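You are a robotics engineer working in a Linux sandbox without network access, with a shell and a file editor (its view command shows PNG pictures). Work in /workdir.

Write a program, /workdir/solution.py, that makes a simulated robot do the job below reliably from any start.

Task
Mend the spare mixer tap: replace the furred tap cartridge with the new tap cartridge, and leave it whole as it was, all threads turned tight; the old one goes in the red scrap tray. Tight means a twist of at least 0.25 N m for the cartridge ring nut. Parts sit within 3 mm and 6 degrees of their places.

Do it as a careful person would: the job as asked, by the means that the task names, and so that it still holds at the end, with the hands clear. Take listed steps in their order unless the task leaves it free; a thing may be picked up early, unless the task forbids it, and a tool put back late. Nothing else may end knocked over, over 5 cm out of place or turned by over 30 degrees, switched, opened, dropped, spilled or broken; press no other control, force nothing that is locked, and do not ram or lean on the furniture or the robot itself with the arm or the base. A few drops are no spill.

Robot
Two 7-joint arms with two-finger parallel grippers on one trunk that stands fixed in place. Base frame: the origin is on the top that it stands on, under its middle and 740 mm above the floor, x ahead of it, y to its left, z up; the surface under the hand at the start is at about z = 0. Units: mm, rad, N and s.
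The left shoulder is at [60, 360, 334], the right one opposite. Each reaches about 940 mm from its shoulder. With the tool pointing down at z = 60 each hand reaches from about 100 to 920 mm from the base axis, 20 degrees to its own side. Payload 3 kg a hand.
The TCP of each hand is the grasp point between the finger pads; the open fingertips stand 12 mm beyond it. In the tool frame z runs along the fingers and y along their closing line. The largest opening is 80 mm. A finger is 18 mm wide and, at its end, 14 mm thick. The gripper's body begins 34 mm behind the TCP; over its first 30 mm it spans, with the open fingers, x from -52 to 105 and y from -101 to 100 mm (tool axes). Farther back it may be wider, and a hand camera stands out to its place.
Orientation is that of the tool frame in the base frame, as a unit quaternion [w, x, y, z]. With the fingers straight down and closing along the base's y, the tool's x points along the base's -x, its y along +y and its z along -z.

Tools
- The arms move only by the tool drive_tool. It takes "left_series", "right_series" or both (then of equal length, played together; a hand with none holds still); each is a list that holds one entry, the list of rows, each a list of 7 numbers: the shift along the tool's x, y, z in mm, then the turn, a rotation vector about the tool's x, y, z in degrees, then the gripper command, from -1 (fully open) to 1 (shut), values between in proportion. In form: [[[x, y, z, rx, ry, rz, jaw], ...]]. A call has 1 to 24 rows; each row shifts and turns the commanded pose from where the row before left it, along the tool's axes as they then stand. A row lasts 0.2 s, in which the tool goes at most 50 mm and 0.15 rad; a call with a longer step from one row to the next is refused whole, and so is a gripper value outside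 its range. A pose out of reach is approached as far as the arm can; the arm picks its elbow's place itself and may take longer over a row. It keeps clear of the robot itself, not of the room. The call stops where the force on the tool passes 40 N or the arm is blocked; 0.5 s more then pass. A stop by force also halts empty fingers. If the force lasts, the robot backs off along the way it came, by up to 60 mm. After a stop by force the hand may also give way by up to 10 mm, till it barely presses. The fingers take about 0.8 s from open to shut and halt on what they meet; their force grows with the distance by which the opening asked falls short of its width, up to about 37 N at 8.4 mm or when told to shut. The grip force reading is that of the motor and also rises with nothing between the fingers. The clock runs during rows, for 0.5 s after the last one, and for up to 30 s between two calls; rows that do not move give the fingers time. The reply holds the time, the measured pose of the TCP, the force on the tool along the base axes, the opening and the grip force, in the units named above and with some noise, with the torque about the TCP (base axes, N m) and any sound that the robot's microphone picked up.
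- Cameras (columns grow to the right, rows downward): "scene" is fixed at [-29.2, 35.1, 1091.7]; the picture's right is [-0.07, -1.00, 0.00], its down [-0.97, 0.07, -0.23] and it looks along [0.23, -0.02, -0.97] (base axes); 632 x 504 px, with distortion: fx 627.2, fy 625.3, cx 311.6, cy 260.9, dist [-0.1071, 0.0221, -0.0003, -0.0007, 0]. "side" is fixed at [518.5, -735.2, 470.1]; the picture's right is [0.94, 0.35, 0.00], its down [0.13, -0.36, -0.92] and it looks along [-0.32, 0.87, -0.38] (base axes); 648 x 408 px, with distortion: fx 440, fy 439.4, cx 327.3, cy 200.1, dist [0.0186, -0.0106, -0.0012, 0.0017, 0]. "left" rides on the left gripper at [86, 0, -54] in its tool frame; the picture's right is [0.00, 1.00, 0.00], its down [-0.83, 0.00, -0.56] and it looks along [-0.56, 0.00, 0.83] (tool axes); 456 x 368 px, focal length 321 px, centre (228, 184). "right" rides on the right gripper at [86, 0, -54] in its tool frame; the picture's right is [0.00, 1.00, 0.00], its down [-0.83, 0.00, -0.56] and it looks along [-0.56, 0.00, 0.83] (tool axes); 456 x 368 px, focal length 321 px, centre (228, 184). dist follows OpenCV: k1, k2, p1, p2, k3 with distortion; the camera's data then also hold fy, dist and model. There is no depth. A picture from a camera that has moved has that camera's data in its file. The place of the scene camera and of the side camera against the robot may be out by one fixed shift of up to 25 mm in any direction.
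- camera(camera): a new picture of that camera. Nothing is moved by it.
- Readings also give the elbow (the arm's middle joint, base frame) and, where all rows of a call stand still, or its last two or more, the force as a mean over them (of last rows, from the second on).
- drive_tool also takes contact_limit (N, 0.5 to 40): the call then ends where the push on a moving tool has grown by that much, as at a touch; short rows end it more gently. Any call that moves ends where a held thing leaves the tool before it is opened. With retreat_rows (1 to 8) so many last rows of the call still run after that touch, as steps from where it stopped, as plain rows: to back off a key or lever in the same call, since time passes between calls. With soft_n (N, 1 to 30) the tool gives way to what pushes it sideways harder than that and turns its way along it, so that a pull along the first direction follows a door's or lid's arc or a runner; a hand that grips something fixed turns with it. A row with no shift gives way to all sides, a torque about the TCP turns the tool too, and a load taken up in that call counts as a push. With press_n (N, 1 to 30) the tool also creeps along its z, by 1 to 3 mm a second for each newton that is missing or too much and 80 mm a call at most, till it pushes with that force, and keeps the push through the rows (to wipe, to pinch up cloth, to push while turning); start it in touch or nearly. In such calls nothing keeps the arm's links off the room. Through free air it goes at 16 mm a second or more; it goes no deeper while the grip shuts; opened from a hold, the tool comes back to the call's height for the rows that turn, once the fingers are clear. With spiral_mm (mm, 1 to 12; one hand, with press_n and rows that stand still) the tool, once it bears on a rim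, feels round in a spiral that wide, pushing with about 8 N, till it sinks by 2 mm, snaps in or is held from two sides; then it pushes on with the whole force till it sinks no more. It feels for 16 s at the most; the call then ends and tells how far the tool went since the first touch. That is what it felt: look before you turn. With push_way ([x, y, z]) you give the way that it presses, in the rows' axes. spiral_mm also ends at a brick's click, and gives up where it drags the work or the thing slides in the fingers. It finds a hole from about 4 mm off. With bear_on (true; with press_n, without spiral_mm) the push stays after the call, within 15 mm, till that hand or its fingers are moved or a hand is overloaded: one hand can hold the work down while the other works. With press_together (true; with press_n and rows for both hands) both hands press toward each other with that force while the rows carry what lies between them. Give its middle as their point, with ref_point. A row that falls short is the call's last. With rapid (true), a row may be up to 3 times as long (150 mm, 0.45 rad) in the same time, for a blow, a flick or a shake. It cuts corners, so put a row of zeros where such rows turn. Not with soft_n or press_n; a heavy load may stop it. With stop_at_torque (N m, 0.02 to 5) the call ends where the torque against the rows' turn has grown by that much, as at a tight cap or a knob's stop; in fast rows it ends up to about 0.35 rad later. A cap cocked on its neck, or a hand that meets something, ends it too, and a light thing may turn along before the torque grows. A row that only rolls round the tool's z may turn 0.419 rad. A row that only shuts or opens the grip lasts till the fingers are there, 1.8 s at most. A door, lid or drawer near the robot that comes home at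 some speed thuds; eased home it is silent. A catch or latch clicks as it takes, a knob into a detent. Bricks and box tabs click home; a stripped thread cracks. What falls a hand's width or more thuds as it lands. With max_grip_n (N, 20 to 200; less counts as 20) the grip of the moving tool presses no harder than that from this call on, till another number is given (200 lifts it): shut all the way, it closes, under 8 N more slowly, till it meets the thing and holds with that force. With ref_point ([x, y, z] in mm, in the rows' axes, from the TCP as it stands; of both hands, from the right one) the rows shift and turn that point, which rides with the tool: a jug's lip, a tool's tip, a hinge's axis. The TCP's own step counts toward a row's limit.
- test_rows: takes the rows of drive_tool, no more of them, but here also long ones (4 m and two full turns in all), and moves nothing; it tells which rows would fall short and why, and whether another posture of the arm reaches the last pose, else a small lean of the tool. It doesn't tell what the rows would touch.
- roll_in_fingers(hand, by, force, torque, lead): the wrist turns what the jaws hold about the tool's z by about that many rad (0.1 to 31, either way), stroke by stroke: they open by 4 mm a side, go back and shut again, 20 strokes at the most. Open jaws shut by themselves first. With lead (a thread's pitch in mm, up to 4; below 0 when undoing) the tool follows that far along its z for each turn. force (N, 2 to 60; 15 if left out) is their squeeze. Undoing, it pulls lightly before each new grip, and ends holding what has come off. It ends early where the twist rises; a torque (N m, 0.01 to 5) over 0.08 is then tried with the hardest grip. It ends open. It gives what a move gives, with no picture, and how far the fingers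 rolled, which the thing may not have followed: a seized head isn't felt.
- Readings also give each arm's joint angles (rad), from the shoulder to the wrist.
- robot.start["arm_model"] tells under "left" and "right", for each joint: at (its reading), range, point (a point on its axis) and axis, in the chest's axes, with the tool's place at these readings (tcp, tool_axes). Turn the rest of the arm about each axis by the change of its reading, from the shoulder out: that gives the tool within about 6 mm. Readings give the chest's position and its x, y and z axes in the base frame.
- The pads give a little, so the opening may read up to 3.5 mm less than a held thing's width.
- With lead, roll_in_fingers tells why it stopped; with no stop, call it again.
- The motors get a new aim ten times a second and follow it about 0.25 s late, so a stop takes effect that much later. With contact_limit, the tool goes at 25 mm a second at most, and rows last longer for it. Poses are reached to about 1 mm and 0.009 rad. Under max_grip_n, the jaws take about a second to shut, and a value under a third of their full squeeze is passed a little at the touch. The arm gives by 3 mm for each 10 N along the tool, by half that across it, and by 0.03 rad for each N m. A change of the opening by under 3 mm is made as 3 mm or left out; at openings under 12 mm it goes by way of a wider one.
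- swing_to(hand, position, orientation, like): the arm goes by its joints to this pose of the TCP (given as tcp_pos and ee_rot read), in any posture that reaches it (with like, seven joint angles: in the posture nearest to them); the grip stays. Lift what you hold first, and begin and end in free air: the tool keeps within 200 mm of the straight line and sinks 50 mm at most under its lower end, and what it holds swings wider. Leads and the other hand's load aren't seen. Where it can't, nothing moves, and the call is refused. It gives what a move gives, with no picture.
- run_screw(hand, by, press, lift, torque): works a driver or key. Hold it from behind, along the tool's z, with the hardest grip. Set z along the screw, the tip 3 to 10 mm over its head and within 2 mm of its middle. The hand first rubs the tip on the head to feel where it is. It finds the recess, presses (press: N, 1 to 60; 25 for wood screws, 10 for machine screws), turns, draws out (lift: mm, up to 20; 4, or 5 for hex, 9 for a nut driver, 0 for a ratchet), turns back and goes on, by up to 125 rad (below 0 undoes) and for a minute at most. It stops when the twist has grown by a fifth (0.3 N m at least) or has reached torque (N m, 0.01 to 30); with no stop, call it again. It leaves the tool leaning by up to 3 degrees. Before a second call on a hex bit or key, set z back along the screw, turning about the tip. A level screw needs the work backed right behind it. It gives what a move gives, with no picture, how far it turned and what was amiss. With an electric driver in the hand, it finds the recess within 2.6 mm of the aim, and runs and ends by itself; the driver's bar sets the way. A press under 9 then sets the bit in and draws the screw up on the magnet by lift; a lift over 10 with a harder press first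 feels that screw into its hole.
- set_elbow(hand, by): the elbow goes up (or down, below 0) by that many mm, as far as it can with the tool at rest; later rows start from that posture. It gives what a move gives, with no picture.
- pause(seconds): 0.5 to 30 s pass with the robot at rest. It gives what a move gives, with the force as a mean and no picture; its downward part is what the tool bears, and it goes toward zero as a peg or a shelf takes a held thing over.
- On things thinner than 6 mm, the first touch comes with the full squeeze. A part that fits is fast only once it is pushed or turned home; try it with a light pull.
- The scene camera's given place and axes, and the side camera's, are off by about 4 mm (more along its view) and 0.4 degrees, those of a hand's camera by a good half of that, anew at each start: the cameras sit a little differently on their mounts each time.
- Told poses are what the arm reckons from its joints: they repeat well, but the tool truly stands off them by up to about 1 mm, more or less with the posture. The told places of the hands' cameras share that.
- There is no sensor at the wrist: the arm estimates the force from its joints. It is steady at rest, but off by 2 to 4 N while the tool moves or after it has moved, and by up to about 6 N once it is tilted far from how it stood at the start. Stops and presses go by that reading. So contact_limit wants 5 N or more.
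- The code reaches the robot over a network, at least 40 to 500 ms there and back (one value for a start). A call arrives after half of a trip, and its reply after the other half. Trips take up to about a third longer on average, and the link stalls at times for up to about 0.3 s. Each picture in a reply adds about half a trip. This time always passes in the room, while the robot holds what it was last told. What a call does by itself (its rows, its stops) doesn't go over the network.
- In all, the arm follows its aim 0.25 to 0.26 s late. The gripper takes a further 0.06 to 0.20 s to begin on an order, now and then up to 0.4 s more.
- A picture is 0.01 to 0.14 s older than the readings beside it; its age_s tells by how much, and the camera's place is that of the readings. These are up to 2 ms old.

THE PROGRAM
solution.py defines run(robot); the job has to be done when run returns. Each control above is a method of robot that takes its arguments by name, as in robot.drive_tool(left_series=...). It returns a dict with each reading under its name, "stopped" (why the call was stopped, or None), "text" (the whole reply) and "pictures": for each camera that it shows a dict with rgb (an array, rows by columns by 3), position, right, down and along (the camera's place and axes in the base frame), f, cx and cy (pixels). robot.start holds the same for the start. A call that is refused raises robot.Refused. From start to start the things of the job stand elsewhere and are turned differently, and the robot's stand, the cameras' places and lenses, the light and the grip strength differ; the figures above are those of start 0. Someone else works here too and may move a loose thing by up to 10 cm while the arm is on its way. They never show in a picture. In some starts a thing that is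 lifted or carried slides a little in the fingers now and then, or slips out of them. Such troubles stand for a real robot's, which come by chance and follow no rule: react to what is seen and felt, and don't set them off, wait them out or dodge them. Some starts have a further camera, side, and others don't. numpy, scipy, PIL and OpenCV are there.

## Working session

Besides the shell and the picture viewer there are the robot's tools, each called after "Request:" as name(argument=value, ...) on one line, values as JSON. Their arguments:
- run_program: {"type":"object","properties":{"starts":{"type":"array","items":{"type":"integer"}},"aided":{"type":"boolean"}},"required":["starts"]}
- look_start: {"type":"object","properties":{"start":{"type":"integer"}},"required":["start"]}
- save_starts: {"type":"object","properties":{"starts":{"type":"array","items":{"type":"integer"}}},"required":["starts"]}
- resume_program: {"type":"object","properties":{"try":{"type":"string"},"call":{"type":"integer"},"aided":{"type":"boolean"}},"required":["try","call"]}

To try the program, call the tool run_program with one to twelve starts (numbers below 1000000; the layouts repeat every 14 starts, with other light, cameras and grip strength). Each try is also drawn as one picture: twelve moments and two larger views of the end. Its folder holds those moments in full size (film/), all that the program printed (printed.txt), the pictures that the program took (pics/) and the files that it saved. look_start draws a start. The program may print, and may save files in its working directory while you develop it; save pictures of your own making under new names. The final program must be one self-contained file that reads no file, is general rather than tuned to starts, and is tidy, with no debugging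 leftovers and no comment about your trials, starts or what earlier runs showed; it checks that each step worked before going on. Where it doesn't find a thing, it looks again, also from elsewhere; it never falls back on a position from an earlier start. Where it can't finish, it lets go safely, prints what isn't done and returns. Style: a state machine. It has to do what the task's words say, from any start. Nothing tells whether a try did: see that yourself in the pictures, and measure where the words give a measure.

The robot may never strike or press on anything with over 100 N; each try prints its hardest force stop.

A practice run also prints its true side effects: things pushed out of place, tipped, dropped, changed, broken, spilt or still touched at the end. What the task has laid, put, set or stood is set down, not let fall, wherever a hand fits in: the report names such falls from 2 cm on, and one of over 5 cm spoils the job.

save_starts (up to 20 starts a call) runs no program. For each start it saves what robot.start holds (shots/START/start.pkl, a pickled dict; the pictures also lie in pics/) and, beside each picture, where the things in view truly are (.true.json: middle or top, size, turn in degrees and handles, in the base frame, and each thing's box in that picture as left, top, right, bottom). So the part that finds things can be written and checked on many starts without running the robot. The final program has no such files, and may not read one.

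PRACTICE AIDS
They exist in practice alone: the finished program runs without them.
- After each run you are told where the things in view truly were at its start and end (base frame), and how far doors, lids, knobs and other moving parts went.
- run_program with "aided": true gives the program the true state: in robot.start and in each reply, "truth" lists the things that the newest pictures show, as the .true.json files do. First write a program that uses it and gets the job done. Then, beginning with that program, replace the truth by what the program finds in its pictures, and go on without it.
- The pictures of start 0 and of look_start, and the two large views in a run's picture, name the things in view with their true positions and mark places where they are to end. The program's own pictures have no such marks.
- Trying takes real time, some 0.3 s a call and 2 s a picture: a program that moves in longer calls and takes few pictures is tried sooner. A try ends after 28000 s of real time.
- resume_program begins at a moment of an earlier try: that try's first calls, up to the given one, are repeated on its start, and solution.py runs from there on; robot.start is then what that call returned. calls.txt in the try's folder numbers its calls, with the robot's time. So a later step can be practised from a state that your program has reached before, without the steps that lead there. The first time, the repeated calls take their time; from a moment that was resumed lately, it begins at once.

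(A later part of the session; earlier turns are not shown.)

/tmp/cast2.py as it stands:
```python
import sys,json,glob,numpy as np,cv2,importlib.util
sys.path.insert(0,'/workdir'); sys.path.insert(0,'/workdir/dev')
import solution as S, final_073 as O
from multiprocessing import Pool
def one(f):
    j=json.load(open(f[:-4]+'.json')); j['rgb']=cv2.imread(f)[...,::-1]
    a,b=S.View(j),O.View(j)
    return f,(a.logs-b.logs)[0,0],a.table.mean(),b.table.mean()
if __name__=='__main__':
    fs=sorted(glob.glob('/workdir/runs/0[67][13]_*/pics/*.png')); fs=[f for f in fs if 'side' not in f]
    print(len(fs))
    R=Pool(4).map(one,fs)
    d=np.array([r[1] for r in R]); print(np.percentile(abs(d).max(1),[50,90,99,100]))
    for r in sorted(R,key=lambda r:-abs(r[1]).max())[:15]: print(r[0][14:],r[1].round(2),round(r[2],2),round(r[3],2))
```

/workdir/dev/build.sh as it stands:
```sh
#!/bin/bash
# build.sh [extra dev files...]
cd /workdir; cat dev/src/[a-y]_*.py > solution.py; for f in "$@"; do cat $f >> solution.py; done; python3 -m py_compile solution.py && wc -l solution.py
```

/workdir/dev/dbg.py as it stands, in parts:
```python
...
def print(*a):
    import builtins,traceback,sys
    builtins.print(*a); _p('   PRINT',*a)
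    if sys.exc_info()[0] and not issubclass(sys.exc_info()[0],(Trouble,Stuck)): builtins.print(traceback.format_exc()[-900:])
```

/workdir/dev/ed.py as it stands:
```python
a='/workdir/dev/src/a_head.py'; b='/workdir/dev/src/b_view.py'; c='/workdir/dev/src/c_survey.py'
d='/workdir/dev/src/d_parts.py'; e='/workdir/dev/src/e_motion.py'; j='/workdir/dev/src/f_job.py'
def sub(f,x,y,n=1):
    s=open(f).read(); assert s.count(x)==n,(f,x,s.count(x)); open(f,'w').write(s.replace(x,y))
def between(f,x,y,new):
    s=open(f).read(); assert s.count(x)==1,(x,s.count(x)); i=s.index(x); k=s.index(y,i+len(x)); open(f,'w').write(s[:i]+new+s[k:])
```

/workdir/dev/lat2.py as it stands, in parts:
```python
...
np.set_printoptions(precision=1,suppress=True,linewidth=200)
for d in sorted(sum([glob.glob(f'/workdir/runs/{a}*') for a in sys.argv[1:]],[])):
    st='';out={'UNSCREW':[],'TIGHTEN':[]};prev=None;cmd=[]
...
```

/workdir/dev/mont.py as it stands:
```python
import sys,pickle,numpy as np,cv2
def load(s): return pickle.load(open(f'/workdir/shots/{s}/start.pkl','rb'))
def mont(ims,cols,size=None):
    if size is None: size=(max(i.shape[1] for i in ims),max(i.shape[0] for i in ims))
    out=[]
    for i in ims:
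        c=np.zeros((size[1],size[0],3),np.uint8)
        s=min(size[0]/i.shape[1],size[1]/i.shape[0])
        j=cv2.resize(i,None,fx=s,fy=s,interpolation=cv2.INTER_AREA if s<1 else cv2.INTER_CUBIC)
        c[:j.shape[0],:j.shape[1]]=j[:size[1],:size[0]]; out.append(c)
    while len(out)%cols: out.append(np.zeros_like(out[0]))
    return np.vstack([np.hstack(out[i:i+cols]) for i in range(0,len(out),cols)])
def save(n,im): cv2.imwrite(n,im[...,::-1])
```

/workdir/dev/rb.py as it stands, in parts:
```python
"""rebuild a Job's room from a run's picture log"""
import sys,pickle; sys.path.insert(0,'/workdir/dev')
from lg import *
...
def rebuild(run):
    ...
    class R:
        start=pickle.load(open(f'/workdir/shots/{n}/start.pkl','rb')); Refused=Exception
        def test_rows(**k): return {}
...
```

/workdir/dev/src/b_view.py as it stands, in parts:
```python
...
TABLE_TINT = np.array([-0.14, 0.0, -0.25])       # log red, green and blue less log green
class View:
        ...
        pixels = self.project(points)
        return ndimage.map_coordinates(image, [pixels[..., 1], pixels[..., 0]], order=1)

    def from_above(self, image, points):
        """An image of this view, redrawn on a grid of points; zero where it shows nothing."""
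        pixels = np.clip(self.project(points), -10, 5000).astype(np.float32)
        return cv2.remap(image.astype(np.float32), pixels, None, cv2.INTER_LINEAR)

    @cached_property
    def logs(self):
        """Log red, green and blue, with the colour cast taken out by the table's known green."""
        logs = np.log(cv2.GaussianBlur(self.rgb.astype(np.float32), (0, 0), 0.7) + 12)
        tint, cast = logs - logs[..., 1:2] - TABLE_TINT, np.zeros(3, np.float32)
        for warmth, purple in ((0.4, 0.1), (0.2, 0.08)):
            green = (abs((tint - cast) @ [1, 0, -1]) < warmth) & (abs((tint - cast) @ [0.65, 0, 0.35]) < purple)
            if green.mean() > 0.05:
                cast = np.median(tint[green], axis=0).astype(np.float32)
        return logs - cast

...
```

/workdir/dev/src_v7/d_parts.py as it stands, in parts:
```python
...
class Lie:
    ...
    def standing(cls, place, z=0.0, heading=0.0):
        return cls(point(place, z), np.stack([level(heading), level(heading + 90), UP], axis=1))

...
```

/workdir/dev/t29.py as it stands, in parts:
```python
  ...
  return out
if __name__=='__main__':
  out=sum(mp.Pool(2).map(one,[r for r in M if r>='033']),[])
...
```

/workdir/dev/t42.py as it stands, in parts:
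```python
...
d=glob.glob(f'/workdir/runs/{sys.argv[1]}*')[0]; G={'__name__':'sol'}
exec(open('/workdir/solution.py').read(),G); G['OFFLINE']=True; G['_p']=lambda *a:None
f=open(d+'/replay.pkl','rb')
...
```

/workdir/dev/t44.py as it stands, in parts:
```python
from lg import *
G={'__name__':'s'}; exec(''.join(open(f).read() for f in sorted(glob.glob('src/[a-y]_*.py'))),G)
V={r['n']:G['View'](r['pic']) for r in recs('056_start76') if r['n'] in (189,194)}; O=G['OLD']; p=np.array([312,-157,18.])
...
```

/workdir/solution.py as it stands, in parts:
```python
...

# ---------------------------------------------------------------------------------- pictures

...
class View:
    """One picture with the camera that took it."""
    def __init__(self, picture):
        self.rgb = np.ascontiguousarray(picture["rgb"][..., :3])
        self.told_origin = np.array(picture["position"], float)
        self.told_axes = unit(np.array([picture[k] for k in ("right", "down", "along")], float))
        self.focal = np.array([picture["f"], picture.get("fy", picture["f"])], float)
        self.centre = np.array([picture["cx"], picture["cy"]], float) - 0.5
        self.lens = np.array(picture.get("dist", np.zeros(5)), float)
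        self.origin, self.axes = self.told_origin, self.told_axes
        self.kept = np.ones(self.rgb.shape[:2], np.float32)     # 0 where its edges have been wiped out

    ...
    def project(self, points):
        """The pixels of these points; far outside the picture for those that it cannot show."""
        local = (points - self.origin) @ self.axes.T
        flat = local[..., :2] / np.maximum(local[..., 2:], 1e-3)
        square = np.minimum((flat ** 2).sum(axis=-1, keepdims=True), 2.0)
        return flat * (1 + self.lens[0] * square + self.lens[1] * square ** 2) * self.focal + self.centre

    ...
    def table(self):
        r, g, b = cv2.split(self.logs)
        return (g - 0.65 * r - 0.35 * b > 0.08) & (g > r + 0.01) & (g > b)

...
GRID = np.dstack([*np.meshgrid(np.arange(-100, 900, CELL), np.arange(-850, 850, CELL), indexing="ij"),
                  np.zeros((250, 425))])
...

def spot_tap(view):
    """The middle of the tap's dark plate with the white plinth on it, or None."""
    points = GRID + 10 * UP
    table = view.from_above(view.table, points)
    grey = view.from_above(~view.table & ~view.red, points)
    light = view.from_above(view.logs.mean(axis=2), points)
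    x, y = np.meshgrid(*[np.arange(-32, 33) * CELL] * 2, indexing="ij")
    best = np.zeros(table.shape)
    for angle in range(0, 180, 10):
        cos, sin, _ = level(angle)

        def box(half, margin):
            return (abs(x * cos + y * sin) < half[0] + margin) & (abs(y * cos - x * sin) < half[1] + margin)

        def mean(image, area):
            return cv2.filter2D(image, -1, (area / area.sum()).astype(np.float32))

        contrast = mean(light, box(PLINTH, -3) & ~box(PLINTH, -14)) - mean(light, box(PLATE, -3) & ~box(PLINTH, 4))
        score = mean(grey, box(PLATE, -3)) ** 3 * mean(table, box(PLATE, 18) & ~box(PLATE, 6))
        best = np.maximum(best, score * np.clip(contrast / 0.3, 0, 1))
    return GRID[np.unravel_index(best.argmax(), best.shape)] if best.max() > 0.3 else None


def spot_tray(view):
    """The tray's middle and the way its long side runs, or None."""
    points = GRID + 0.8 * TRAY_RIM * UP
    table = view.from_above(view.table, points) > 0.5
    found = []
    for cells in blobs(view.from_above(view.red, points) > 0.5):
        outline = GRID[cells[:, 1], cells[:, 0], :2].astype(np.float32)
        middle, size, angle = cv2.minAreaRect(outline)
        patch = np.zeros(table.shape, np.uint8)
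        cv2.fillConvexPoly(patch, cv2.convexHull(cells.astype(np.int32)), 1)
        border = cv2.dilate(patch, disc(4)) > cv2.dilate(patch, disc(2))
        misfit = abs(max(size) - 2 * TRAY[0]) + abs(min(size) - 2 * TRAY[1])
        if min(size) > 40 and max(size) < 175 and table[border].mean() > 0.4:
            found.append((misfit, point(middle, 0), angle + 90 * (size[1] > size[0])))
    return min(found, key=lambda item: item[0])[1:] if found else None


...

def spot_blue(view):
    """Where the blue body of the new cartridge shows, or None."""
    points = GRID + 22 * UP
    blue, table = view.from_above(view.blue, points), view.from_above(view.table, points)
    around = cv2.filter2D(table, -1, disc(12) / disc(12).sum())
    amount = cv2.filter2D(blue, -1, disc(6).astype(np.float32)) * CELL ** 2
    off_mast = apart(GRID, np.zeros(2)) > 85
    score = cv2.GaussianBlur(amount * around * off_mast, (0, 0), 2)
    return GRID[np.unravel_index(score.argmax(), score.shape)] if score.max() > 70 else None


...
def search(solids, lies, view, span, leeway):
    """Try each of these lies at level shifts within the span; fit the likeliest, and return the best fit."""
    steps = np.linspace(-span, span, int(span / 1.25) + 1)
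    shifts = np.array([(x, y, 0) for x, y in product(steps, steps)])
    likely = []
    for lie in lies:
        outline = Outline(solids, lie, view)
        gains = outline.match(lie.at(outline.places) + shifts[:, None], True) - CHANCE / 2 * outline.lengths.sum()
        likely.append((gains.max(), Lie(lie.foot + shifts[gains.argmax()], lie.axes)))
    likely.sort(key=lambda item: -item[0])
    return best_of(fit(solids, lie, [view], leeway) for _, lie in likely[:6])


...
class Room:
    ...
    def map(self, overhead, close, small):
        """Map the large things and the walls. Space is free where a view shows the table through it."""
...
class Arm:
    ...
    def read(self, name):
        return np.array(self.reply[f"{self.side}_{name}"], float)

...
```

```bash
cd /workdir/dev; cat > /tmp/sv.py <<'EOF'
import sys,json,glob,numpy as np,cv2,pickle,os
os.environ['OMP_NUM_THREADS']='1'
sys.path.insert(0,'/workdir'); sys.path.insert(0,'/workdir/dev')
src=open('/workdir/solution.py').read()
src=src.replace("    return GRID[np.unravel_index(best.argmax(), best.shape)] if best.max() > 0.3 else None","    return GRID[np.unravel_index(best.argmax(), best.shape)],best.max()")
G={'__name__':'sol'}; exec(src,G)
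from multiprocessing import Pool
def one(s):
    st=pickle.load(open(f'/workdir/shots/{s}/start.pkl','rb')); T={}
    for f in glob.glob(f'/workdir/shots/{s}/pics/*.true.json'):
        for t in json.load(open(f))['things']: T[t['name']]=t
    out=dict(s=s,T=T,cam=st['pictures']['scene']['position'])
    for cam in('scene','left','right'):
        v=G['View'](st['pictures'][cam])
        cast=(np.log(cv2.GaussianBlur(v.rgb.astype(np.float32),(0,0),0.7)+12)-v.logs)[0,0]
        out[cam]=dict(cast=cast,tap=G['spot_tap'](v),tray=G['spot_tray'](v),blue=G['spot_blue'](v),table=v.table.mean(),light=v.rgb.mean())
    return out
if __name__=='__main__':
    cv2.setNumThreads(1)
    ss=sorted(int(os.path.basename(d)) for d in glob.glob('/workdir/shots/*') if os.path.exists(d+'/start.pkl'))
    pickle.dump(Pool(2).map(one,ss),open('/tmp/sv.pkl','wb'))
EOF
time python3 /tmp/sv.py
cat > /tmp/sv2.py <<'EOF'
import pickle,numpy as np
np.set_printoptions(precision=2,suppress=True,linewidth=200)
R=pickle.load(open('/tmp/sv.pkl','rb')); print(len(R))
lay={}
for r in R:
    for k,t in r['T'].items(): lay.setdefault(r['s']%14,{}).setdefault(k,[]).append(t.get('centre') or t.get('top'))
tr=lambda r,k:np.array((r['T'].get(k) or {}).get('centre') or (r['T'].get(k) or {}).get('top') or np.median(lay[r['s']%14][k],axis=0))[:2]
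good=[];
for r in R:
    for cam in('scene','left','right'):
        o=r[cam]; e=np.linalg.norm(o['tap'][0][:2]-tr(r,'cartridge ring nut')); sc=o['tap'][1]
        if cam=='scene' and (sc<.45 or e>35): print(r['s'],r['s']%14,cam,'tap',round(e),round(sc,2),o['cast'],np.round(r['cam']))
        if cam!='scene' and sc>.2 and e>35: print(r['s'],r['s']%14,cam,'FALSE tap',round(e),round(sc,2))
        if e<35: good.append((cam=='scene',sc))
        if o['tray'] is not None:
            e=np.linalg.norm(o['tray'][0][:2]-tr(r,'scrap dish'))
            if e>35: print(r['s'],r['s']%14,cam,'tray',round(e))
        if o['blue'] is not None:
            e=np.linalg.norm(o['blue'][:2]-tr(r,'new tap cartridge'))
            if e>40: print(r['s'],r['s']%14,cam,'blue',round(e))
g=np.array(good); print(np.percentile(g[g[:,0]>0,1],[0,5,25,50,100]),np.percentile(g[g[:,0]==0,1],[0,5,25,50,100]))
print('no tray',[(r['s'],r['s']%14) for r in R if r['scene']['tray'] is None])
print('no blue',[(r['s'],r['s']%14) for r in R if r['scene']['blue'] is None])
c=np.array([r[k]['cast'] for r in R for k in('scene','left','right')]); print(np.percentile(c[:,0]-c[:,2],[0,1,50,99,100]),np.percentile(c@[.65,0,.35],[0,1,50,99,100]))
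print(np.percentile([r[k]['light'] for r in R for k in('scene','left','right')],[0,1,50,99,100]))
EOF
python3 /tmp/sv2.py
```

```text
155
0 0 left FALSE tap 289 0.43
0 0 right FALSE tap 358 0.3
1 1 left FALSE tap 612 0.23
1 1 right FALSE tap 307 0.36
2 2 left FALSE tap 331 0.44
2 2 right FALSE tap 393 0.29
3 3 left FALSE tap 277 0.29
3 3 right FALSE tap 782 0.26
4 4 left FALSE tap 290 0.35
4 4 right FALSE tap 380 0.31
5 5 left FALSE tap 395 0.48
5 5 right FALSE tap 518 0.27
6 6 left FALSE tap 318 0.37
6 6 right FALSE tap 420 0.3
7 7 left FALSE tap 260 0.36
7 7 right FALSE tap 573 0.24
8 8 left FALSE tap 693 0.37
8 8 right FALSE tap 453 0.3
9 9 left FALSE tap 650 0.25
9 9 right FALSE tap 327 0.29
10 10 left FALSE tap 317 0.26
10 10 right FALSE tap 779 0.32
11 11 left FALSE tap 620 0.4
11 11 right FALSE tap 614 0.29
12 12 left FALSE tap 335 0.41
12 12 right FALSE tap 522 0.25
13 13 left FALSE tap 618 0.26
13 13 right FALSE tap 768 0.32
14 0 left FALSE tap 337 0.28
14 0 right FALSE tap 366 0.3
15 1 right FALSE tap 618 0.34
16 2 left FALSE tap 331 0.41
16 2 right FALSE tap 390 0.3
17 3 left FALSE tap 243 0.3
17 3 right FALSE tap 520 0.26
18 4 left FALSE tap 294 0.4
18 4 right FALSE tap 548 0.26
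19 5 left FALSE tap 370 0.36
19 5 right FALSE tap 367 0.33
20 6 left FALSE tap 299 0.39
20 6 right FALSE tap 395 0.35
21 7 left FALSE tap 290 0.27
21 7 right FALSE tap 587 0.38
22 8 left FALSE tap 297 0.26
22 8 right FALSE tap 248 0.3
23 9 left FALSE tap 356 0.33
24 10 left FALSE tap 603 0.23
24 10 right FALSE tap 662 0.3
25 11 left FALSE tap 619 0.21
25 11 right FALSE tap 400 0.36
26 12 left FALSE tap 301 0.41
26 12 right FALSE tap 582 0.26
27 13 left FALSE tap 610 0.25
27 13 right FALSE tap 330 0.31
28 0 left FALSE tap 277 0.41
28 0 right FALSE tap 355 0.3
29 1 right FALSE tap 618 0.35
30 2 left FALSE tap 303 0.43
30 2 right FALSE tap 506 0.31
31 3 left FALSE tap 268 0.34
31 3 right FALSE tap 399 0.35
31 3 right blue 364
32 4 left FALSE tap 310 0.36
32 4 right FALSE tap 481 0.3
33 5 left FALSE tap 358 0.35
33 5 right FALSE tap 350 0.3
34 6 left FALSE tap 359 0.3
34 6 right FALSE tap 394 0.29
35 7 left FALSE tap 279 0.37
35 7 right FALSE tap 873 0.24
36 8 left FALSE tap 695 0.29
36 8 right FALSE tap 366 0.28
37 9 left FALSE tap 651 0.3
37 9 right FALSE tap 327 0.3
38 10 left FALSE tap 315 0.44
39 11 left FALSE tap 621 0.22
39 11 right FALSE tap 623 0.29
40 12 left FALSE tap 315 0.38
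40 12 right FALSE tap 564 0.26
41 13 left FALSE tap 599 0.26
42 0 left FALSE tap 689 0.34
42 0 right FALSE tap 605 0.23
43 1 right FALSE tap 624 0.36
44 2 left FALSE tap 331 0.48
44 2 right FALSE tap 393 0.29
45 3 left FALSE tap 281 0.31
45 3 right FALSE tap 469 0.27
46 4 left FALSE tap 306 0.4
46 4 right FALSE tap 817 0.29
47 5 left FALSE tap 392 0.42
47 5 right FALSE tap 557 0.25
48 6 left FALSE tap 302 0.38
48 6 right FALSE tap 727 0.27
49 7 left FALSE tap 597 0.23
49 7 right FALSE tap 600 0.32
50 8 left FALSE tap 293 0.27
50 8 right FALSE tap 597 0.28
51 9 left FALSE tap 360 0.32
51 9 right FALSE tap 336 0.25
52 10 left FALSE tap 275 0.4
52 10 right FALSE tap 745 0.32
53 11 right FALSE tap 321 0.31
126 0 left FALSE tap 593 0.24
126 0 right FALSE tap 358 0.3
200 4 left FALSE tap 298 0.45
200 4 right FALSE tap 558 0.24
201 5 left FALSE tap 362 0.35
201 5 right FALSE tap 387 0.34
202 6 left FALSE tap 323 0.33
202 6 right FALSE tap 702 0.32
203 7 left FALSE tap 323 0.35
203 7 right FALSE tap 465 0.29
204 8 left FALSE tap 259 0.36
204 8 right FALSE tap 268 0.29
205 9 left FALSE tap 643 0.25
205 9 right FALSE tap 330 0.31
206 10 left FALSE tap 311 0.45
206 10 right FALSE tap 772 0.32
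207 11 right FALSE tap 415 0.36
208 12 left FALSE tap 335 0.43
208 12 right FALSE tap 407 0.32
209 13 left FALSE tap 348 0.42
209 13 right FALSE tap 330 0.29
210 0 left FALSE tap 602 0.27
210 0 right FALSE tap 644 0.22
211 1 left FALSE tap 628 0.43
211 1 right FALSE tap 620 0.36
212 2 left FALSE tap 335 0.41
212 2 right FALSE tap 388 0.29
213 3 left FALSE tap 272 0.39
213 3 right FALSE tap 430 0.24
214 4 left FALSE tap 294 0.44
214 4 right FALSE tap 803 0.29
215 5 left FALSE tap 682 0.42
215 5 right FALSE tap 381 0.33
216 6 left FALSE tap 324 0.24
216 6 right FALSE tap 511 0.39
217 7 left FALSE tap 323 0.41
217 7 right FALSE tap 550 0.4
218 8 left FALSE tap 658 0.51
219 9 left FALSE tap 348 0.35
219 9 right FALSE tap 707 0.32
220 10 left FALSE tap 598 0.23
220 10 right FALSE tap 284 0.31
221 11 left FALSE tap 622 0.4
221 11 right FALSE tap 616 0.29
222 12 left FALSE tap 310 0.38
222 12 right FALSE tap 556 0.23
223 13 left FALSE tap 677 0.37
223 13 right FALSE tap 771 0.29
224 0 left FALSE tap 683 0.45
224 0 right FALSE tap 535 0.2
225 1 right FALSE tap 301 0.36
226 2 left FALSE tap 284 0.43
226 2 right FALSE tap 468 0.27
227 3 left FALSE tap 231 0.39
227 3 right FALSE tap 528 0.26
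228 4 scene tray 38
228 4 left FALSE tap 302 0.42
228 4 right FALSE tap 458 0.33
229 5 left FALSE tap 370 0.34
229 5 right FALSE tap 350 0.31
230 6 left FALSE tap 317 0.45
230 6 right FALSE tap 431 0.29
231 7 left FALSE tap 254 0.43
232 8 left FALSE tap 693 0.36
233 9 left FALSE tap 654 0.29
233 9 right FALSE tap 710 0.3
234 10 left FALSE tap 673 0.36
234 10 right FALSE tap 288 0.3
235 11 right FALSE tap 417 0.36
236 12 left FALSE tap 339 0.44
236 12 right FALSE tap 415 0.29
237 13 left FALSE tap 319 0.44
238 0 left FALSE tap 339 0.45
238 0 right FALSE tap 300 0.33
239 1 left FALSE tap 620 0.26
239 1 right FALSE tap 620 0.36
240 2 left FALSE tap 275 0.4
241 3 scene tap 508 0.0 [-0.03  0.    0.25] [ 180.   20. 1123.]
241 3 left FALSE tap 232 0.4
241 3 right FALSE tap 469 0.24
242 4 left FALSE tap 302 0.43
242 4 right FALSE tap 383 0.32
243 5 left FALSE tap 396 0.43
243 5 right FALSE tap 350 0.31
244 6 left FALSE tap 299 0.33
244 6 right FALSE tap 490 0.39
245 7 left FALSE tap 249 0.43
245 7 right FALSE tap 573 0.37
246 8 left FALSE tap 259 0.39
247 9 left FALSE tap 699 0.21
248 10 left FALSE tap 266 0.49
249 11 right FALSE tap 351 0.35
250 12 left FALSE tap 318 0.44
250 12 right FALSE tap 540 0.25
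251 13 left FALSE tap 367 0.38
251 13 right FALSE tap 739 0.29
252 0 left FALSE tap 596 0.25
252 0 right FALSE tap 771 0.32
253 1 left FALSE tap 617 0.28
253 1 right FALSE tap 618 0.34
254 2 left FALSE tap 335 0.42
254 2 right FALSE tap 391 0.3
255 3 left FALSE tap 228 0.38
255 3 right FALSE tap 763 0.26
256 4 left FALSE tap 306 0.39
256 4 right FALSE tap 387 0.3
257 5 left FALSE tap 366 0.34
257 5 right FALSE tap 748 0.28
258 6 left FALSE tap 353 0.3
258 6 right FALSE tap 413 0.27
259 7 left FALSE tap 259 0.39
259 7 right FALSE tap 655 0.33
260 8 left FALSE tap 324 0.42
260 8 right FALSE tap 268 0.31
261 9 right FALSE tap 386 0.25
262 10 left FALSE tap 680 0.41
263 11 right FALSE tap 628 0.29
264 12 left FALSE tap 335 0.44
264 12 right FALSE tap 415 0.31
265 13 left FALSE tap 360 0.43
265 13 right FALSE tap 338 0.3
266 0 left FALSE tap 290 0.4
267 1 left FALSE tap 623 0.28
267 1 right FALSE tap 622 0.38
268 2 left FALSE tap 277 0.43
269 3 left FALSE tap 251 0.46
269 3 right FALSE tap 447 0.26
270 4 left FALSE tap 310 0.42
270 4 right FALSE tap 376 0.29
271 5 left FALSE tap 399 0.46
271 5 right FALSE tap 520 0.27
272 6 left FALSE tap 357 0.33
272 6 right FALSE tap 683 0.32
273 7 left FALSE tap 321 0.4
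273 7 right FALSE tap 587 0.35
274 8 left FALSE tap 246 0.47
274 8 right FALSE tap 533 0.23
275 9 left FALSE tap 360 0.31
276 10 left FALSE tap 612 0.26
277 11 right FALSE tap 420 0.35
278 12 left FALSE tap 314 0.41
278 12 right FALSE tap 335 0.3
279 13 left FALSE tap 679 0.35
279 13 right FALSE tap 536 0.2
280 0 left FALSE tap 597 0.24
280 0 right FALSE tap 361 0.31
281 1 left FALSE tap 454 0.47
281 1 right FALSE tap 328 0.38
282 2 left FALSE tap 305 0.42
282 2 right FALSE tap 396 0.29
283 3 left FALSE tap 264 0.41
283 3 right FALSE tap 427 0.29
284 4 left FALSE tap 306 0.41
284 4 right FALSE tap 566 0.22
285 5 left FALSE tap 399 0.35
286 6 left FALSE tap 319 0.29
286 6 right FALSE tap 408 0.28
287 7 left FALSE tap 298 0.37
287 7 right FALSE tap 522 0.24
288 8 left FALSE tap 596 0.26
289 9 left FALSE tap 356 0.33
290 10 left FALSE tap 280 0.44
290 10 right FALSE tap 284 0.27
291 11 left FALSE tap 279 0.23
291 11 right FALSE tap 626 0.29
292 12 left FALSE tap 322 0.44
292 12 right FALSE tap 409 0.31
293 13 left FALSE tap 615 0.26
293 13 right FALSE tap 342 0.3
294 0 left FALSE tap 298 0.4
295 1 right FALSE tap 618 0.32
296 2 left FALSE tap 304 0.43
297 3 left FALSE tap 244 0.42
297 3 right FALSE tap 407 0.31
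298 4 left FALSE tap 290 0.4
298 4 right FALSE tap 481 0.31
299 5 left FALSE tap 398 0.46
299 5 right FALSE tap 354 0.27
[0.63 0.69 0.78 0.86 0.95] [0.3  0.31 0.33 0.34 0.57]
no tray []
no blue []
[-0.29 -0.2   0.    0.17  0.23] [-0.08 -0.06 -0.01  0.06  0.07]
[ 88.29  89.93 135.11 182.91 198.45]
real	2m6.041s
user	4m1.695s
sys	0m1.097s
```

```bash
cd /workdir/dev; cat > /tmp/v.py <<'EOF'
import sys,numpy as np,cv2
sys.path.insert(0,'/workdir'); sys.path.insert(0,'/workdir/dev')
import solution as S, final_073 as O
from mont import *
ims=[]
for s in (241,228):
    p=load(s)['pictures']['scene']; a,b=S.View(p),O.View(p)
    ims+=[a.rgb,np.dstack([a.table*255]*3).astype(np.uint8),np.dstack([b.table*255]*3).astype(np.uint8)]
    print(O.spot_tap(b),O.spot_tray(b),S.spot_tray(a))
save('/tmp/m.png',mont(ims,3,(520,400)))
EOF
python3 /tmp/v.py
```

```text
[200. 286.   0.] (array([ 190., -210.,    0.]), 90.0) (array([ 190., -212.,    0.]), 90.0)
[204. 298.   0.] (array([ 175.89700317, -185.16738892,    0.        ]), 58.392494201660156) (array([ 175.89700317, -185.16738892,    0.        ]), 58.392494201660156)
```

View /tmp/m.png

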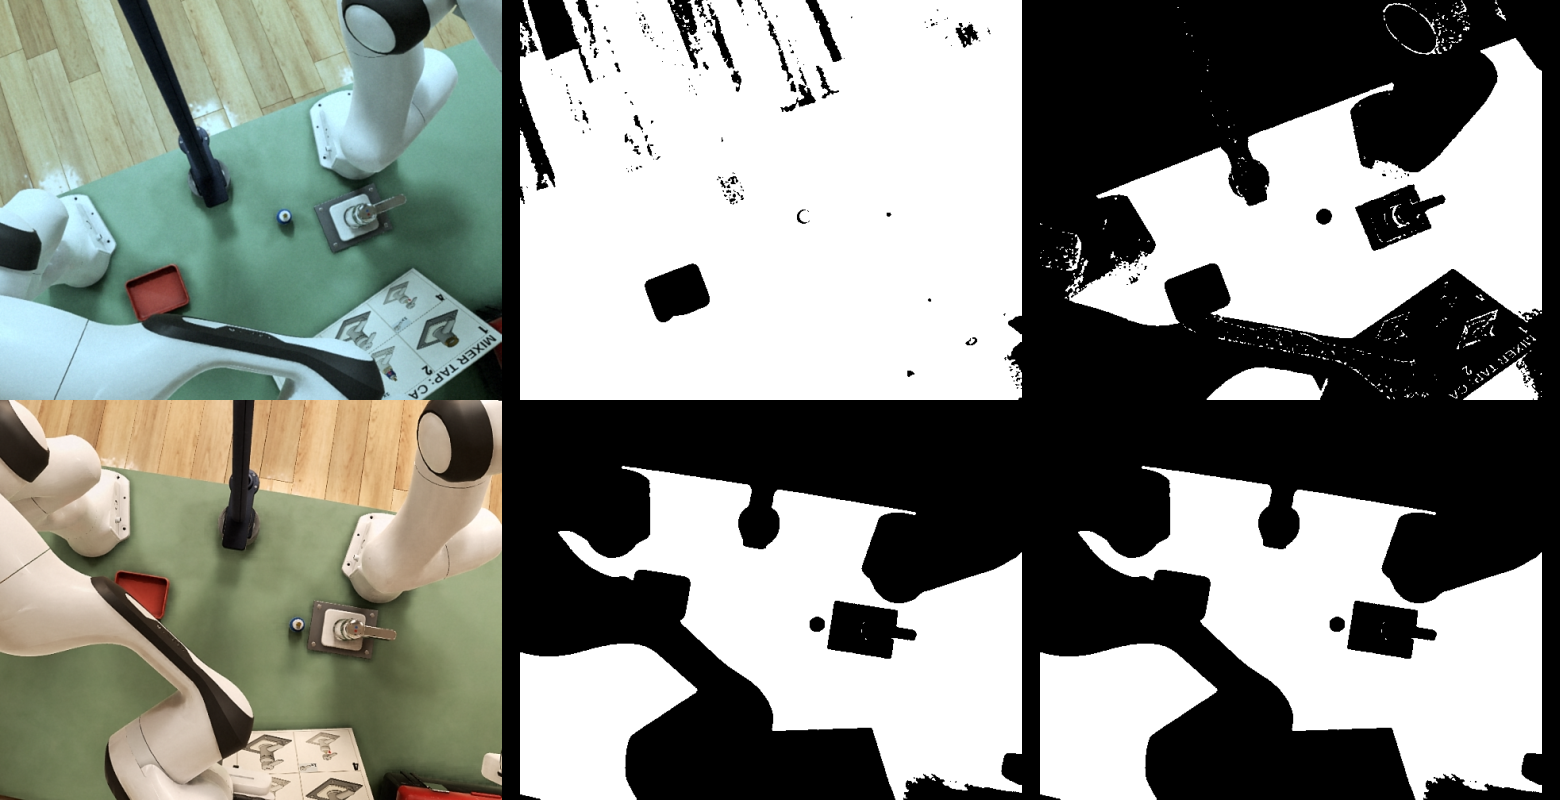

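```bash
cd /workdir/dev; cat > /tmp/x.py <<'EOF'
from ed import *
between(b,'''        """Log red, green and blue, with the colour cast''','''    @cached_property
    def blue''','''        """Log red, green and blue, with the colour cast taken out by the table, the greenest large thing."""
        logs = np.log(cv2.GaussianBlur(self.rgb.astype(np.float32), (0, 0), 0.7) + 12)
        tint = logs - logs[..., 1:2]
        green = tint @ [-0.65, 0, -0.35] * (abs((tint - TABLE_TINT) @ [1, 0, -1]) < 0.45)
        greenest = np.percentile(green, 95)
        if greenest > 0.1:
            logs -= (np.median(tint[green > 0.6 * greenest], axis=0) - TABLE_TINT).astype(np.float32)
        return logs

''')
sub(c,'best.max() > 0.3 else None','best.max() > 0.55 else None')
EOF
PYTHONPATH=. python3 /tmp/x.py; ./build.sh
sed -i "s#fs=sorted(glob.glob('/workdir/runs/0\[67\]\[13\]_\*/pics/\*.png'))#fs=sorted(glob.glob('/workdir/runs/0[67][13]_*/pics/*.png')+glob.glob('/workdir/shots/*/pics/*.png'))#; s/Pool(4)/Pool(2)/" /tmp/cast2.py; python3 /tmp/cast2.py
```

```text
1960 solution.py
1463
[0.00067139 0.00887499 0.02616912 0.13842726]
073_start126/pics/008_scene.png [-0.14  0.    0.09] 0.24 0.04
073_start126/pics/000_scene.png [-0.14  0.    0.09] 0.22 0.04
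/126/pics/000_scene.png [-0.14  0.    0.09] 0.22 0.04
/241/pics/000_scene.png [ 0.07  0.   -0.01] 0.35 0.37
073_start132/pics/207_right.png [0.04 0.   0.02] 0.81 0.83
/39/pics/000_left.png [0.01 0.   0.03] 0.61 0.62
/223/pics/000_left.png [0.03 0.   0.  ] 0.38 0.39
061_start121/pics/193_right.png [0.01 0.   0.03] 0.55 0.6
061_start116/pics/270_right.png [0.01 0.   0.03] 0.55 0.59
061_start116/pics/213_right.png [0.01 0.   0.03] 0.56 0.59
073_start132/pics/205_right.png [0.03 0.   0.01] 0.79 0.8
073_start130/pics/057_right.png [0.01 0.   0.03] 0.49 0.51
061_start116/pics/083_right.png [0.01 0.   0.03] 0.54 0.56
073_start132/pics/233_right.png [0.01 0.   0.03] 0.66 0.69
073_start132/pics/240_right.png [0.03 0.   0.03] 0.86 0.87
```

```bash
cd /workdir/dev; sed -i 's|green > 0.6 \* greenest|green > greenest / 2|' src/b_view.py; ./build.sh; python3 /tmp/cast2.py | head -8
sed -i 's/best.max() > 0.3 else None/best.max() > 0.55 else None/' /tmp/sv.py; sed -i 's/sc>.2 and e>35/sc>.5 and e>35/' /tmp/sv2.py; python3 /tmp/sv.py; python3 /tmp/sv2.py
```

```text
1960 solution.py
1463
[0.00021172 0.00181284 0.00889752 0.13856602]
073_start126/pics/008_scene.png [-0.14  0.    0.09] 0.24 0.04
073_start126/pics/000_scene.png [-0.14  0.    0.09] 0.22 0.04
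/126/pics/000_scene.png [-0.14  0.    0.09] 0.22 0.04
/241/pics/000_scene.png [ 0.07  0.   -0.01] 0.35 0.37
/223/pics/000_left.png [ 0.03  0.   -0.  ] 0.38 0.39
/295/pics/000_left.png [-0.    0.   -0.02] 0.64 0.64
155
31 3 right blue 364
218 8 left FALSE tap 658 0.51
228 4 scene tray 38
[0.63 0.7  0.79 0.86 0.95] [0.3  0.31 0.33 0.34 0.57]
no tray []
no blue []
[-0.34 -0.2   0.    0.17  0.23] [-0.1  -0.06 -0.01  0.05  0.07]
[ 88.29  89.93 135.11 182.91 198.45]
```

```bash
cd /workdir/dev; cat > /tmp/sv3.py <<'EOF'
import sys,json,glob,numpy as np,cv2,pickle,os
os.environ['OMP_NUM_THREADS']='1'
src=open('/workdir/solution.py').read()
src=src.replace("    return GRID[np.unravel_index(best.argmax(), best.shape)] if best.max() > 0.55 else None","    return best")
G={'__name__':'sol'}; exec(src,G)
from multiprocessing import Pool
R=pickle.load(open('/tmp/sv.pkl','rb')); lay={}
for r in R: lay.setdefault(r['s']%14,[]).append(r['T']['cartridge ring nut']['centre'])
def one(f):
    s=int(f.split('start')[-1].split('/')[0]); tap=np.median(lay[s%14],axis=0)
    j=json.load(open(f[:-4]+'.json')); j['rgb']=cv2.imread(f)[...,::-1]
    v=G['View'](j); b=G['spot_tap'](v); d=G['apart'](G['GRID'],tap)
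    px=v.project(tap*[1,1,0]); inside=(px>40).all() and (px<np.array(v.rgb.shape[1::-1])-40).all()
    k=np.unravel_index((b*(d>90)).argmax(),b.shape)
    return f[14:],inside,b[d<40].max(),b[d>90].max(),v.origin[2],v.project(G['GRID'][k]).round()
if __name__=='__main__':
    cv2.setNumThreads(1); fs=[]
    for d in sorted(glob.glob('/workdir/runs/0[67][13]_*')):
        p=[f for f in sorted(glob.glob(d+'/pics/*.png')) if '/000_' not in f]; fs+=p[:4]
    out=Pool(2).map(one,fs)
    print('scene true',np.sort([o[2] for o in out if 'scene' in o[0]]).round(2)[:8],'false',np.sort([o[3] for o in out if 'scene' in o[0]]).round(2)[-8:])
    h=[o for o in out if 'scene' not in o[0]]
    print('high true',np.sort([o[2] for o in h if o[1] and o[4]>400]).round(2)); print('low true',np.sort([o[2] for o in h if o[1] and o[4]<400]).round(2))
    for o in sorted(h,key=lambda o:-o[3])[:10]: print(o[0],round(o[3],2),o[5])
EOF
python3 /tmp/sv3.py
```

```text
scene true [0.64 0.68 0.68 0.7  0.74 0.79 0.8  0.83] false [0.39 0.41 0.42 0.44 0.44 0.47 0.47 0.51]
high true [0.04 0.1  0.11 0.47 0.49 0.5  0.5  0.51 0.52 0.54 0.54 0.61 0.63 0.67
 0.7  0.72]
low true [0.3  0.3  0.32 0.33 0.35 0.35 0.36 0.39 0.41 0.42 0.42 0.42 0.42 0.45
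 0.45 0.46 0.46 0.46 0.47 0.48 0.5  0.51 0.53]
061_start123/pics/010_left.png 0.49 [415.  72.]
073_start137/pics/011_left.png 0.49 [415.  71.]
073_start141/pics/010_left.png 0.48 [414.  69.]
061_start124/pics/019_right.png 0.47 [408. 133.]
073_start127/pics/010_left.png 0.46 [417.  71.]
073_start130/pics/019_right.png 0.46 [333. 149.]
073_start151/pics/010_left.png 0.46 [415.  68.]
073_start134/pics/031_right.png 0.46 [ 59. 302.]
073_start129/pics/019_right.png 0.44 [372. 128.]
073_start128/pics/021_right.png 0.44 [377. 101.]
```

```bash
cd /workdir/dev; sed -n '/^class Fit/,$p' src/d_parts.py; cat > /tmp/sv4.py <<'EOF'
exec(open('/tmp/sv3.py').read().split("def one")[0])
import time
from scipy import ndimage
def one(f):
    s=int(f.split('start')[-1].split('/')[0]); tap=np.median(lay[s%14],axis=0)
    j=json.load(open(f[:-4]+'.json')); j['rgb']=cv2.imread(f)[...,::-1]
    v=G['View'](j); b=G['spot_tap'](v); out=[]
    peaks=(b==ndimage.maximum_filter(b,31))&(b>.3); whole=G['assembly']([G['LEVER'],G['NUT'],G['OLD']])
    for p,sc in sorted(zip(G['GRID'][peaks],b[peaks]),key=lambda x:-x[1])[:3]:
        t=time.time(); fd=G['search'](whole,[G['Lie'].standing(p,0,t) for t in range(0,360,6)],v,36,G['FLAT'])
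        out.append(('scene' in f,G['apart'](p,tap)<60,sc,fd.share,G['apart'](fd.lie.foot,tap),time.time()-t))
    return out
if __name__=='__main__':
    cv2.setNumThreads(1); fs=[]
    for d in sorted(glob.glob('/workdir/runs/0[67][13]_*')):
        p=[f for f in sorted(glob.glob(d+'/pics/*.png')) if '/000_' not in f]; fs+=p[:3]
    o=np.array(sum(Pool(2).map(one,fs),[]),float); np.set_printoptions(precision=2,suppress=True,linewidth=200)
    for sc in(1,0):
        t=o[(o[:,0]==sc)&(o[:,1]==1)]; f=o[(o[:,0]==sc)&(o[:,1]==0)]
        print('scene' if sc else 'hand','true',np.sort(t[:,3]),np.sort(t[:,4]),'false',len(f),np.sort(f[:,3])[-10:])
    print(o[:,5].mean())
EOF
python3 /tmp/sv4.py
```

```text
class Fit(NamedTuple):
    """A lie, the pixels of edge that speak for it, and the share of its edges in the view that shows it worst."""
    lie: Lie
    gain: float
    share: float


def best_of(fits):
    return max(fits, key=lambda found: found.gain * max(found.share, 0.01))


def polish(values, outlines_at, cost):
    """Minimise a cost on the blurred edges and then on the fine ones, with the outlines renewed in between."""
    for blurred in (True, False, False):
        outlines = outlines_at(values)
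        values = optimize.minimize(cost, values, (outlines, blurred), method="L-BFGS-B",
                                   options={"eps": 0.02, "maxiter": 25}).x
    return values, outlines


def fit(solids, lie, views, leeway, frame=None):
    """Bring the lie into line with the pictures, within the leeway for its shift and turn along the frame's axes."""
    frame, leeway = frame or Lie(lie.at(solids[0].places.mean(axis=0))), np.array(leeway, float)
    start, free = lie.within(frame), leeway > 0

    def moved(values):
        change = np.zeros(6)
        change[free] = values
        return start.nudged(change).out_of(frame)

    def cost(values, outlines, blurred):
        lie = moved(values)
        return 3 * ((values / leeway[free]) ** 2).sum() - sum(o.match(lie.at(o.places), blurred) for o in outlines)

    values, outlines = polish(np.zeros(free.sum()), lambda x: [Outline(solids, moved(x), view) for view in views], cost)
    lie = moved(values)
    gain = sum(outline.gain(lie) for outline in outlines) - 3 * ((values / leeway[free]) ** 2).sum()
    return Fit(lie, gain, min(outline.share(lie) for outline in outlines))


def search(solids, lies, view, span, leeway):
    """Try each of these lies at level shifts within the span; fit the likeliest, and return the best fit."""
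    steps = np.linspace(-span, span, int(span / 1.25) + 1)
    shifts = np.array([(x, y, 0) for x, y in product(steps, steps)])
    likely = []
    for lie in lies:
        outline = Outline(solids, lie, view)
        gains = outline.match(lie.at(outline.places) + shifts[:, None], True) - CHANCE / 2 * outline.lengths.sum()
        likely.append((gains.max(), Lie(lie.foot + shifts[gains.argmax()], lie.axes)))
    likely.sort(key=lambda item: -item[0])
    return best_of(fit(solids, lie, [view], leeway) for _, lie in likely[:6])


def calibrate(solids, lie, views):
    """From views all round a standing thing, find both where it stands and the error of the camera's mount."""
    def placed(values):
        for view in views:
            view.correct(values[3:])
        return Lie.standing(lie.foot[:2] + values[:2], 0.0, lie.heading + values[2])

    def cost(values, outlines, blurred):
        lie = placed(values)
        return 10 * ((values[3:] / MOUNT_ERROR) ** 2).sum() - sum(o.match(lie.at(o.places), blurred) for o in outlines)

    values, _ = polish(np.zeros(9), lambda x: [Outline(solids, placed(x), view) for view in views], cost)
    return placed(values), values[3:]


# ------------------------------------------------------------------------------------- parts

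class Part:
    """A round part. Its heights count from its foot."""

    def __init__(self, name, solids, seat, grips, balls, tipping, falls):
        self.name, self.solids = name, solids
        self.seat = seat                            # the height of its foot when it is home in the tap
        self.grips = grips                          # heights at which the TCP may hold it, with its width there
        self.grip, self.width = grips[0]
        self.balls = np.array(balls, float)         # x, y, z, radius: they enclose it
        self.tipping = tipping                      # the tilt up to which it falls back on its foot
        self.falls = falls                          # how else it may rest: roll, dip, headings worth trying
        self.middle = self.balls[0, :3]
        self.skin = np.vstack([solid.places for solid in solids])

    def lowest(self, lie):
        return lie.at(self.skin)[:, 2].min()

    def rests(self, place, z):
        """The ways in which it may rest at a place, on a level surface at height z."""
        for roll, dip, headings in [(0, 0, 48 if len(self.solids) > 1 else 1)] + self.falls:
            for heading in np.arange(headings) * 360 / headings:
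                lie = Lie((0, 0, 0), Rotation.from_euler("xyz", [roll, dip, heading], degrees=True).as_matrix())
                yield Lie(point(place - lie.at(self.middle), z - self.lowest(lie)), lie.axes)


TAP = [Solid([(0, 18), (26.8, 18), (23.2, 22), (23.2, 78.2), (20.5, 78.2), (20.5, 94.5), (19, 94.5),
              (19, 61), (0, 61)]),
       Solid([(0, 0), (1, 0), (1, 6.5), (0, 6.5)], half=(77.9, 57.7)),
       Solid([(0, 6.5), (11.9, 6.5), (11.9, 13), (10.7, 16.1), (8.1, 17.9), (0, 18)], half=(37.4, 33))]
CARTRIDGE = [(17.4, 34.3), (16.6, 35.1), (12, 35.1), (12, 47.8), (10.8, 49), (4.7, 49), (4.7, 66), (3.6, 67.5), (0, 68)]
LEVER = Part("lever",
             [Solid([(0, 0), (20.7, 0), (20.4, 22.4), (17.2, 24.8), (12, 26.8), (0, 27.5)]),
              Solid([(0, 22.5), (9.2, 22.5), (10.7, 24), (10.7, 25.3), (9.2, 26.8), (0, 26.8)],
                    half=(28.4, 0), ahead=49.1, slope=0.12)],
             seat=113.5, grips=[(14.3, 42.0), (4.0, 42.0)], tipping=42,
             falls=[(180, -3, 48), (90, 7, 48), (-90, 7, 48)],
             balls=[(0, 0, 14, 24), (38, 0, 24, 13), (58, 0, 26, 13), (78, 0, 28, 13)])
NUT = Part("ring nut",
           [Solid([(21.5, 13.5), (21.5, 0), (24.7, 0), (24.9, 11), (23.6, 16), (20.5, 20.5), (17, 24), (12.5, 24.5),
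                   (12.5, 13.5), (21.5, 13.5), (21.5, 13)])],
           seat=84.0, grips=[(13.3, 50.0), (8.0, 50.0)], tipping=57, falls=[(180, 0, 1), (90, 0, 24)],
           balls=[(0, 0, 12, 27)])
OLD = Part("old cartridge", [Solid([(0, 0), (16.5, 0), (17.4, 1.1)] + CARTRIDGE)],
           seat=61.0, grips=[(50.3, 24.0), (52.8, 24.0), (20.0, 35.0)], tipping=28, falls=[(90, 0, 36)],
           balls=[(0, 0, 18, 23), (0, 0, 54, 20)])
NEW = Part("new cartridge", [Solid([(0, 0), (16.5, 0), (17.3, 1.1), (17.3, 8.7), (17.4, 8.7)] + CARTRIDGE)],
           seat=OLD.seat, grips=OLD.grips, tipping=OLD.tipping, falls=OLD.falls, balls=OLD.balls)
MOUTH, STEM_TOP = 95.0, 129.0
THREAD_PITCH, THREAD_TURN = 1.5, 1080.0


def assembly(parts):
    """The tap with these parts in their places."""
    return TAP + [solid.lifted(part.seat) for part in parts for solid in part.solids]


scene true [0.33 0.34 0.34 0.34 0.36 0.36 0.36 0.36 0.36 0.37 0.38 0.39 0.39 0.4  0.4  0.4  0.41 0.41 0.41 0.41 0.42 0.43 0.45 0.45] [ 5.76  6.72  7.76 10.2  10.3  10.68 10.85 11.25 11.53 11.61 12.35 13.15 13.17 14.05 15.08 16.16 17.41 18.21 18.65 19.41 20.13 21.13 22.92 29.2 ] false 47 [0.16 0.16 0.16 0.17 0.17 0.18 0.18 0.19 0.19 0.19]
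hand true [0.12 0.13 0.19 0.21 0.21 0.23 0.25 0.25 0.26 0.26 0.27 0.29 0.3  0.34] [ 0.36  1.05  1.82  2.58  2.85  3.35  3.61  6.86  7.15  7.19  7.52  8.13  9.55 11.8 ] false 58 [0.11 0.11 0.11 0.11 0.11 0.11 0.11 0.12 0.13 0.13]
4.749724841618038
```

```bash
cd /workdir/dev; cat > /tmp/v.py <<'EOF'
import sys,numpy as np,cv2,pickle
sys.path.insert(0,'/workdir'); sys.path.insert(0,'/workdir/dev')
from mont import *
R=pickle.load(open('/tmp/sv.pkl','rb'))
hi=[r for r in R if r['cam'][2]>1290 and r['cam'][0]<0]
print([(r['s'],r['s']%14,np.round(r['cam']).astype(int).tolist()) for r in hi])
ims=[]
for r in hi:
    im=load(r['s'])['pictures']['scene']['rgb'][...,:3].copy(); cv2.putText(im,str(r['s']),(10,50),0,1.8,(0,0,255),4); ims.append(im)
save('/tmp/m.png',mont(ims,4,(420,330)))
EOF
python3 /tmp/v.py
```

```text
[(9, 9, [-176, 163, 1315]), (17, 3, [-141, -106, 1396]), (44, 2, [-135, -138, 1390]), (126, 0, [-250, -74, 1403]), (200, 4, [-128, -60, 1385]), (202, 6, [-6, 104, 1361]), (275, 9, [-107, 102, 1335])]
```

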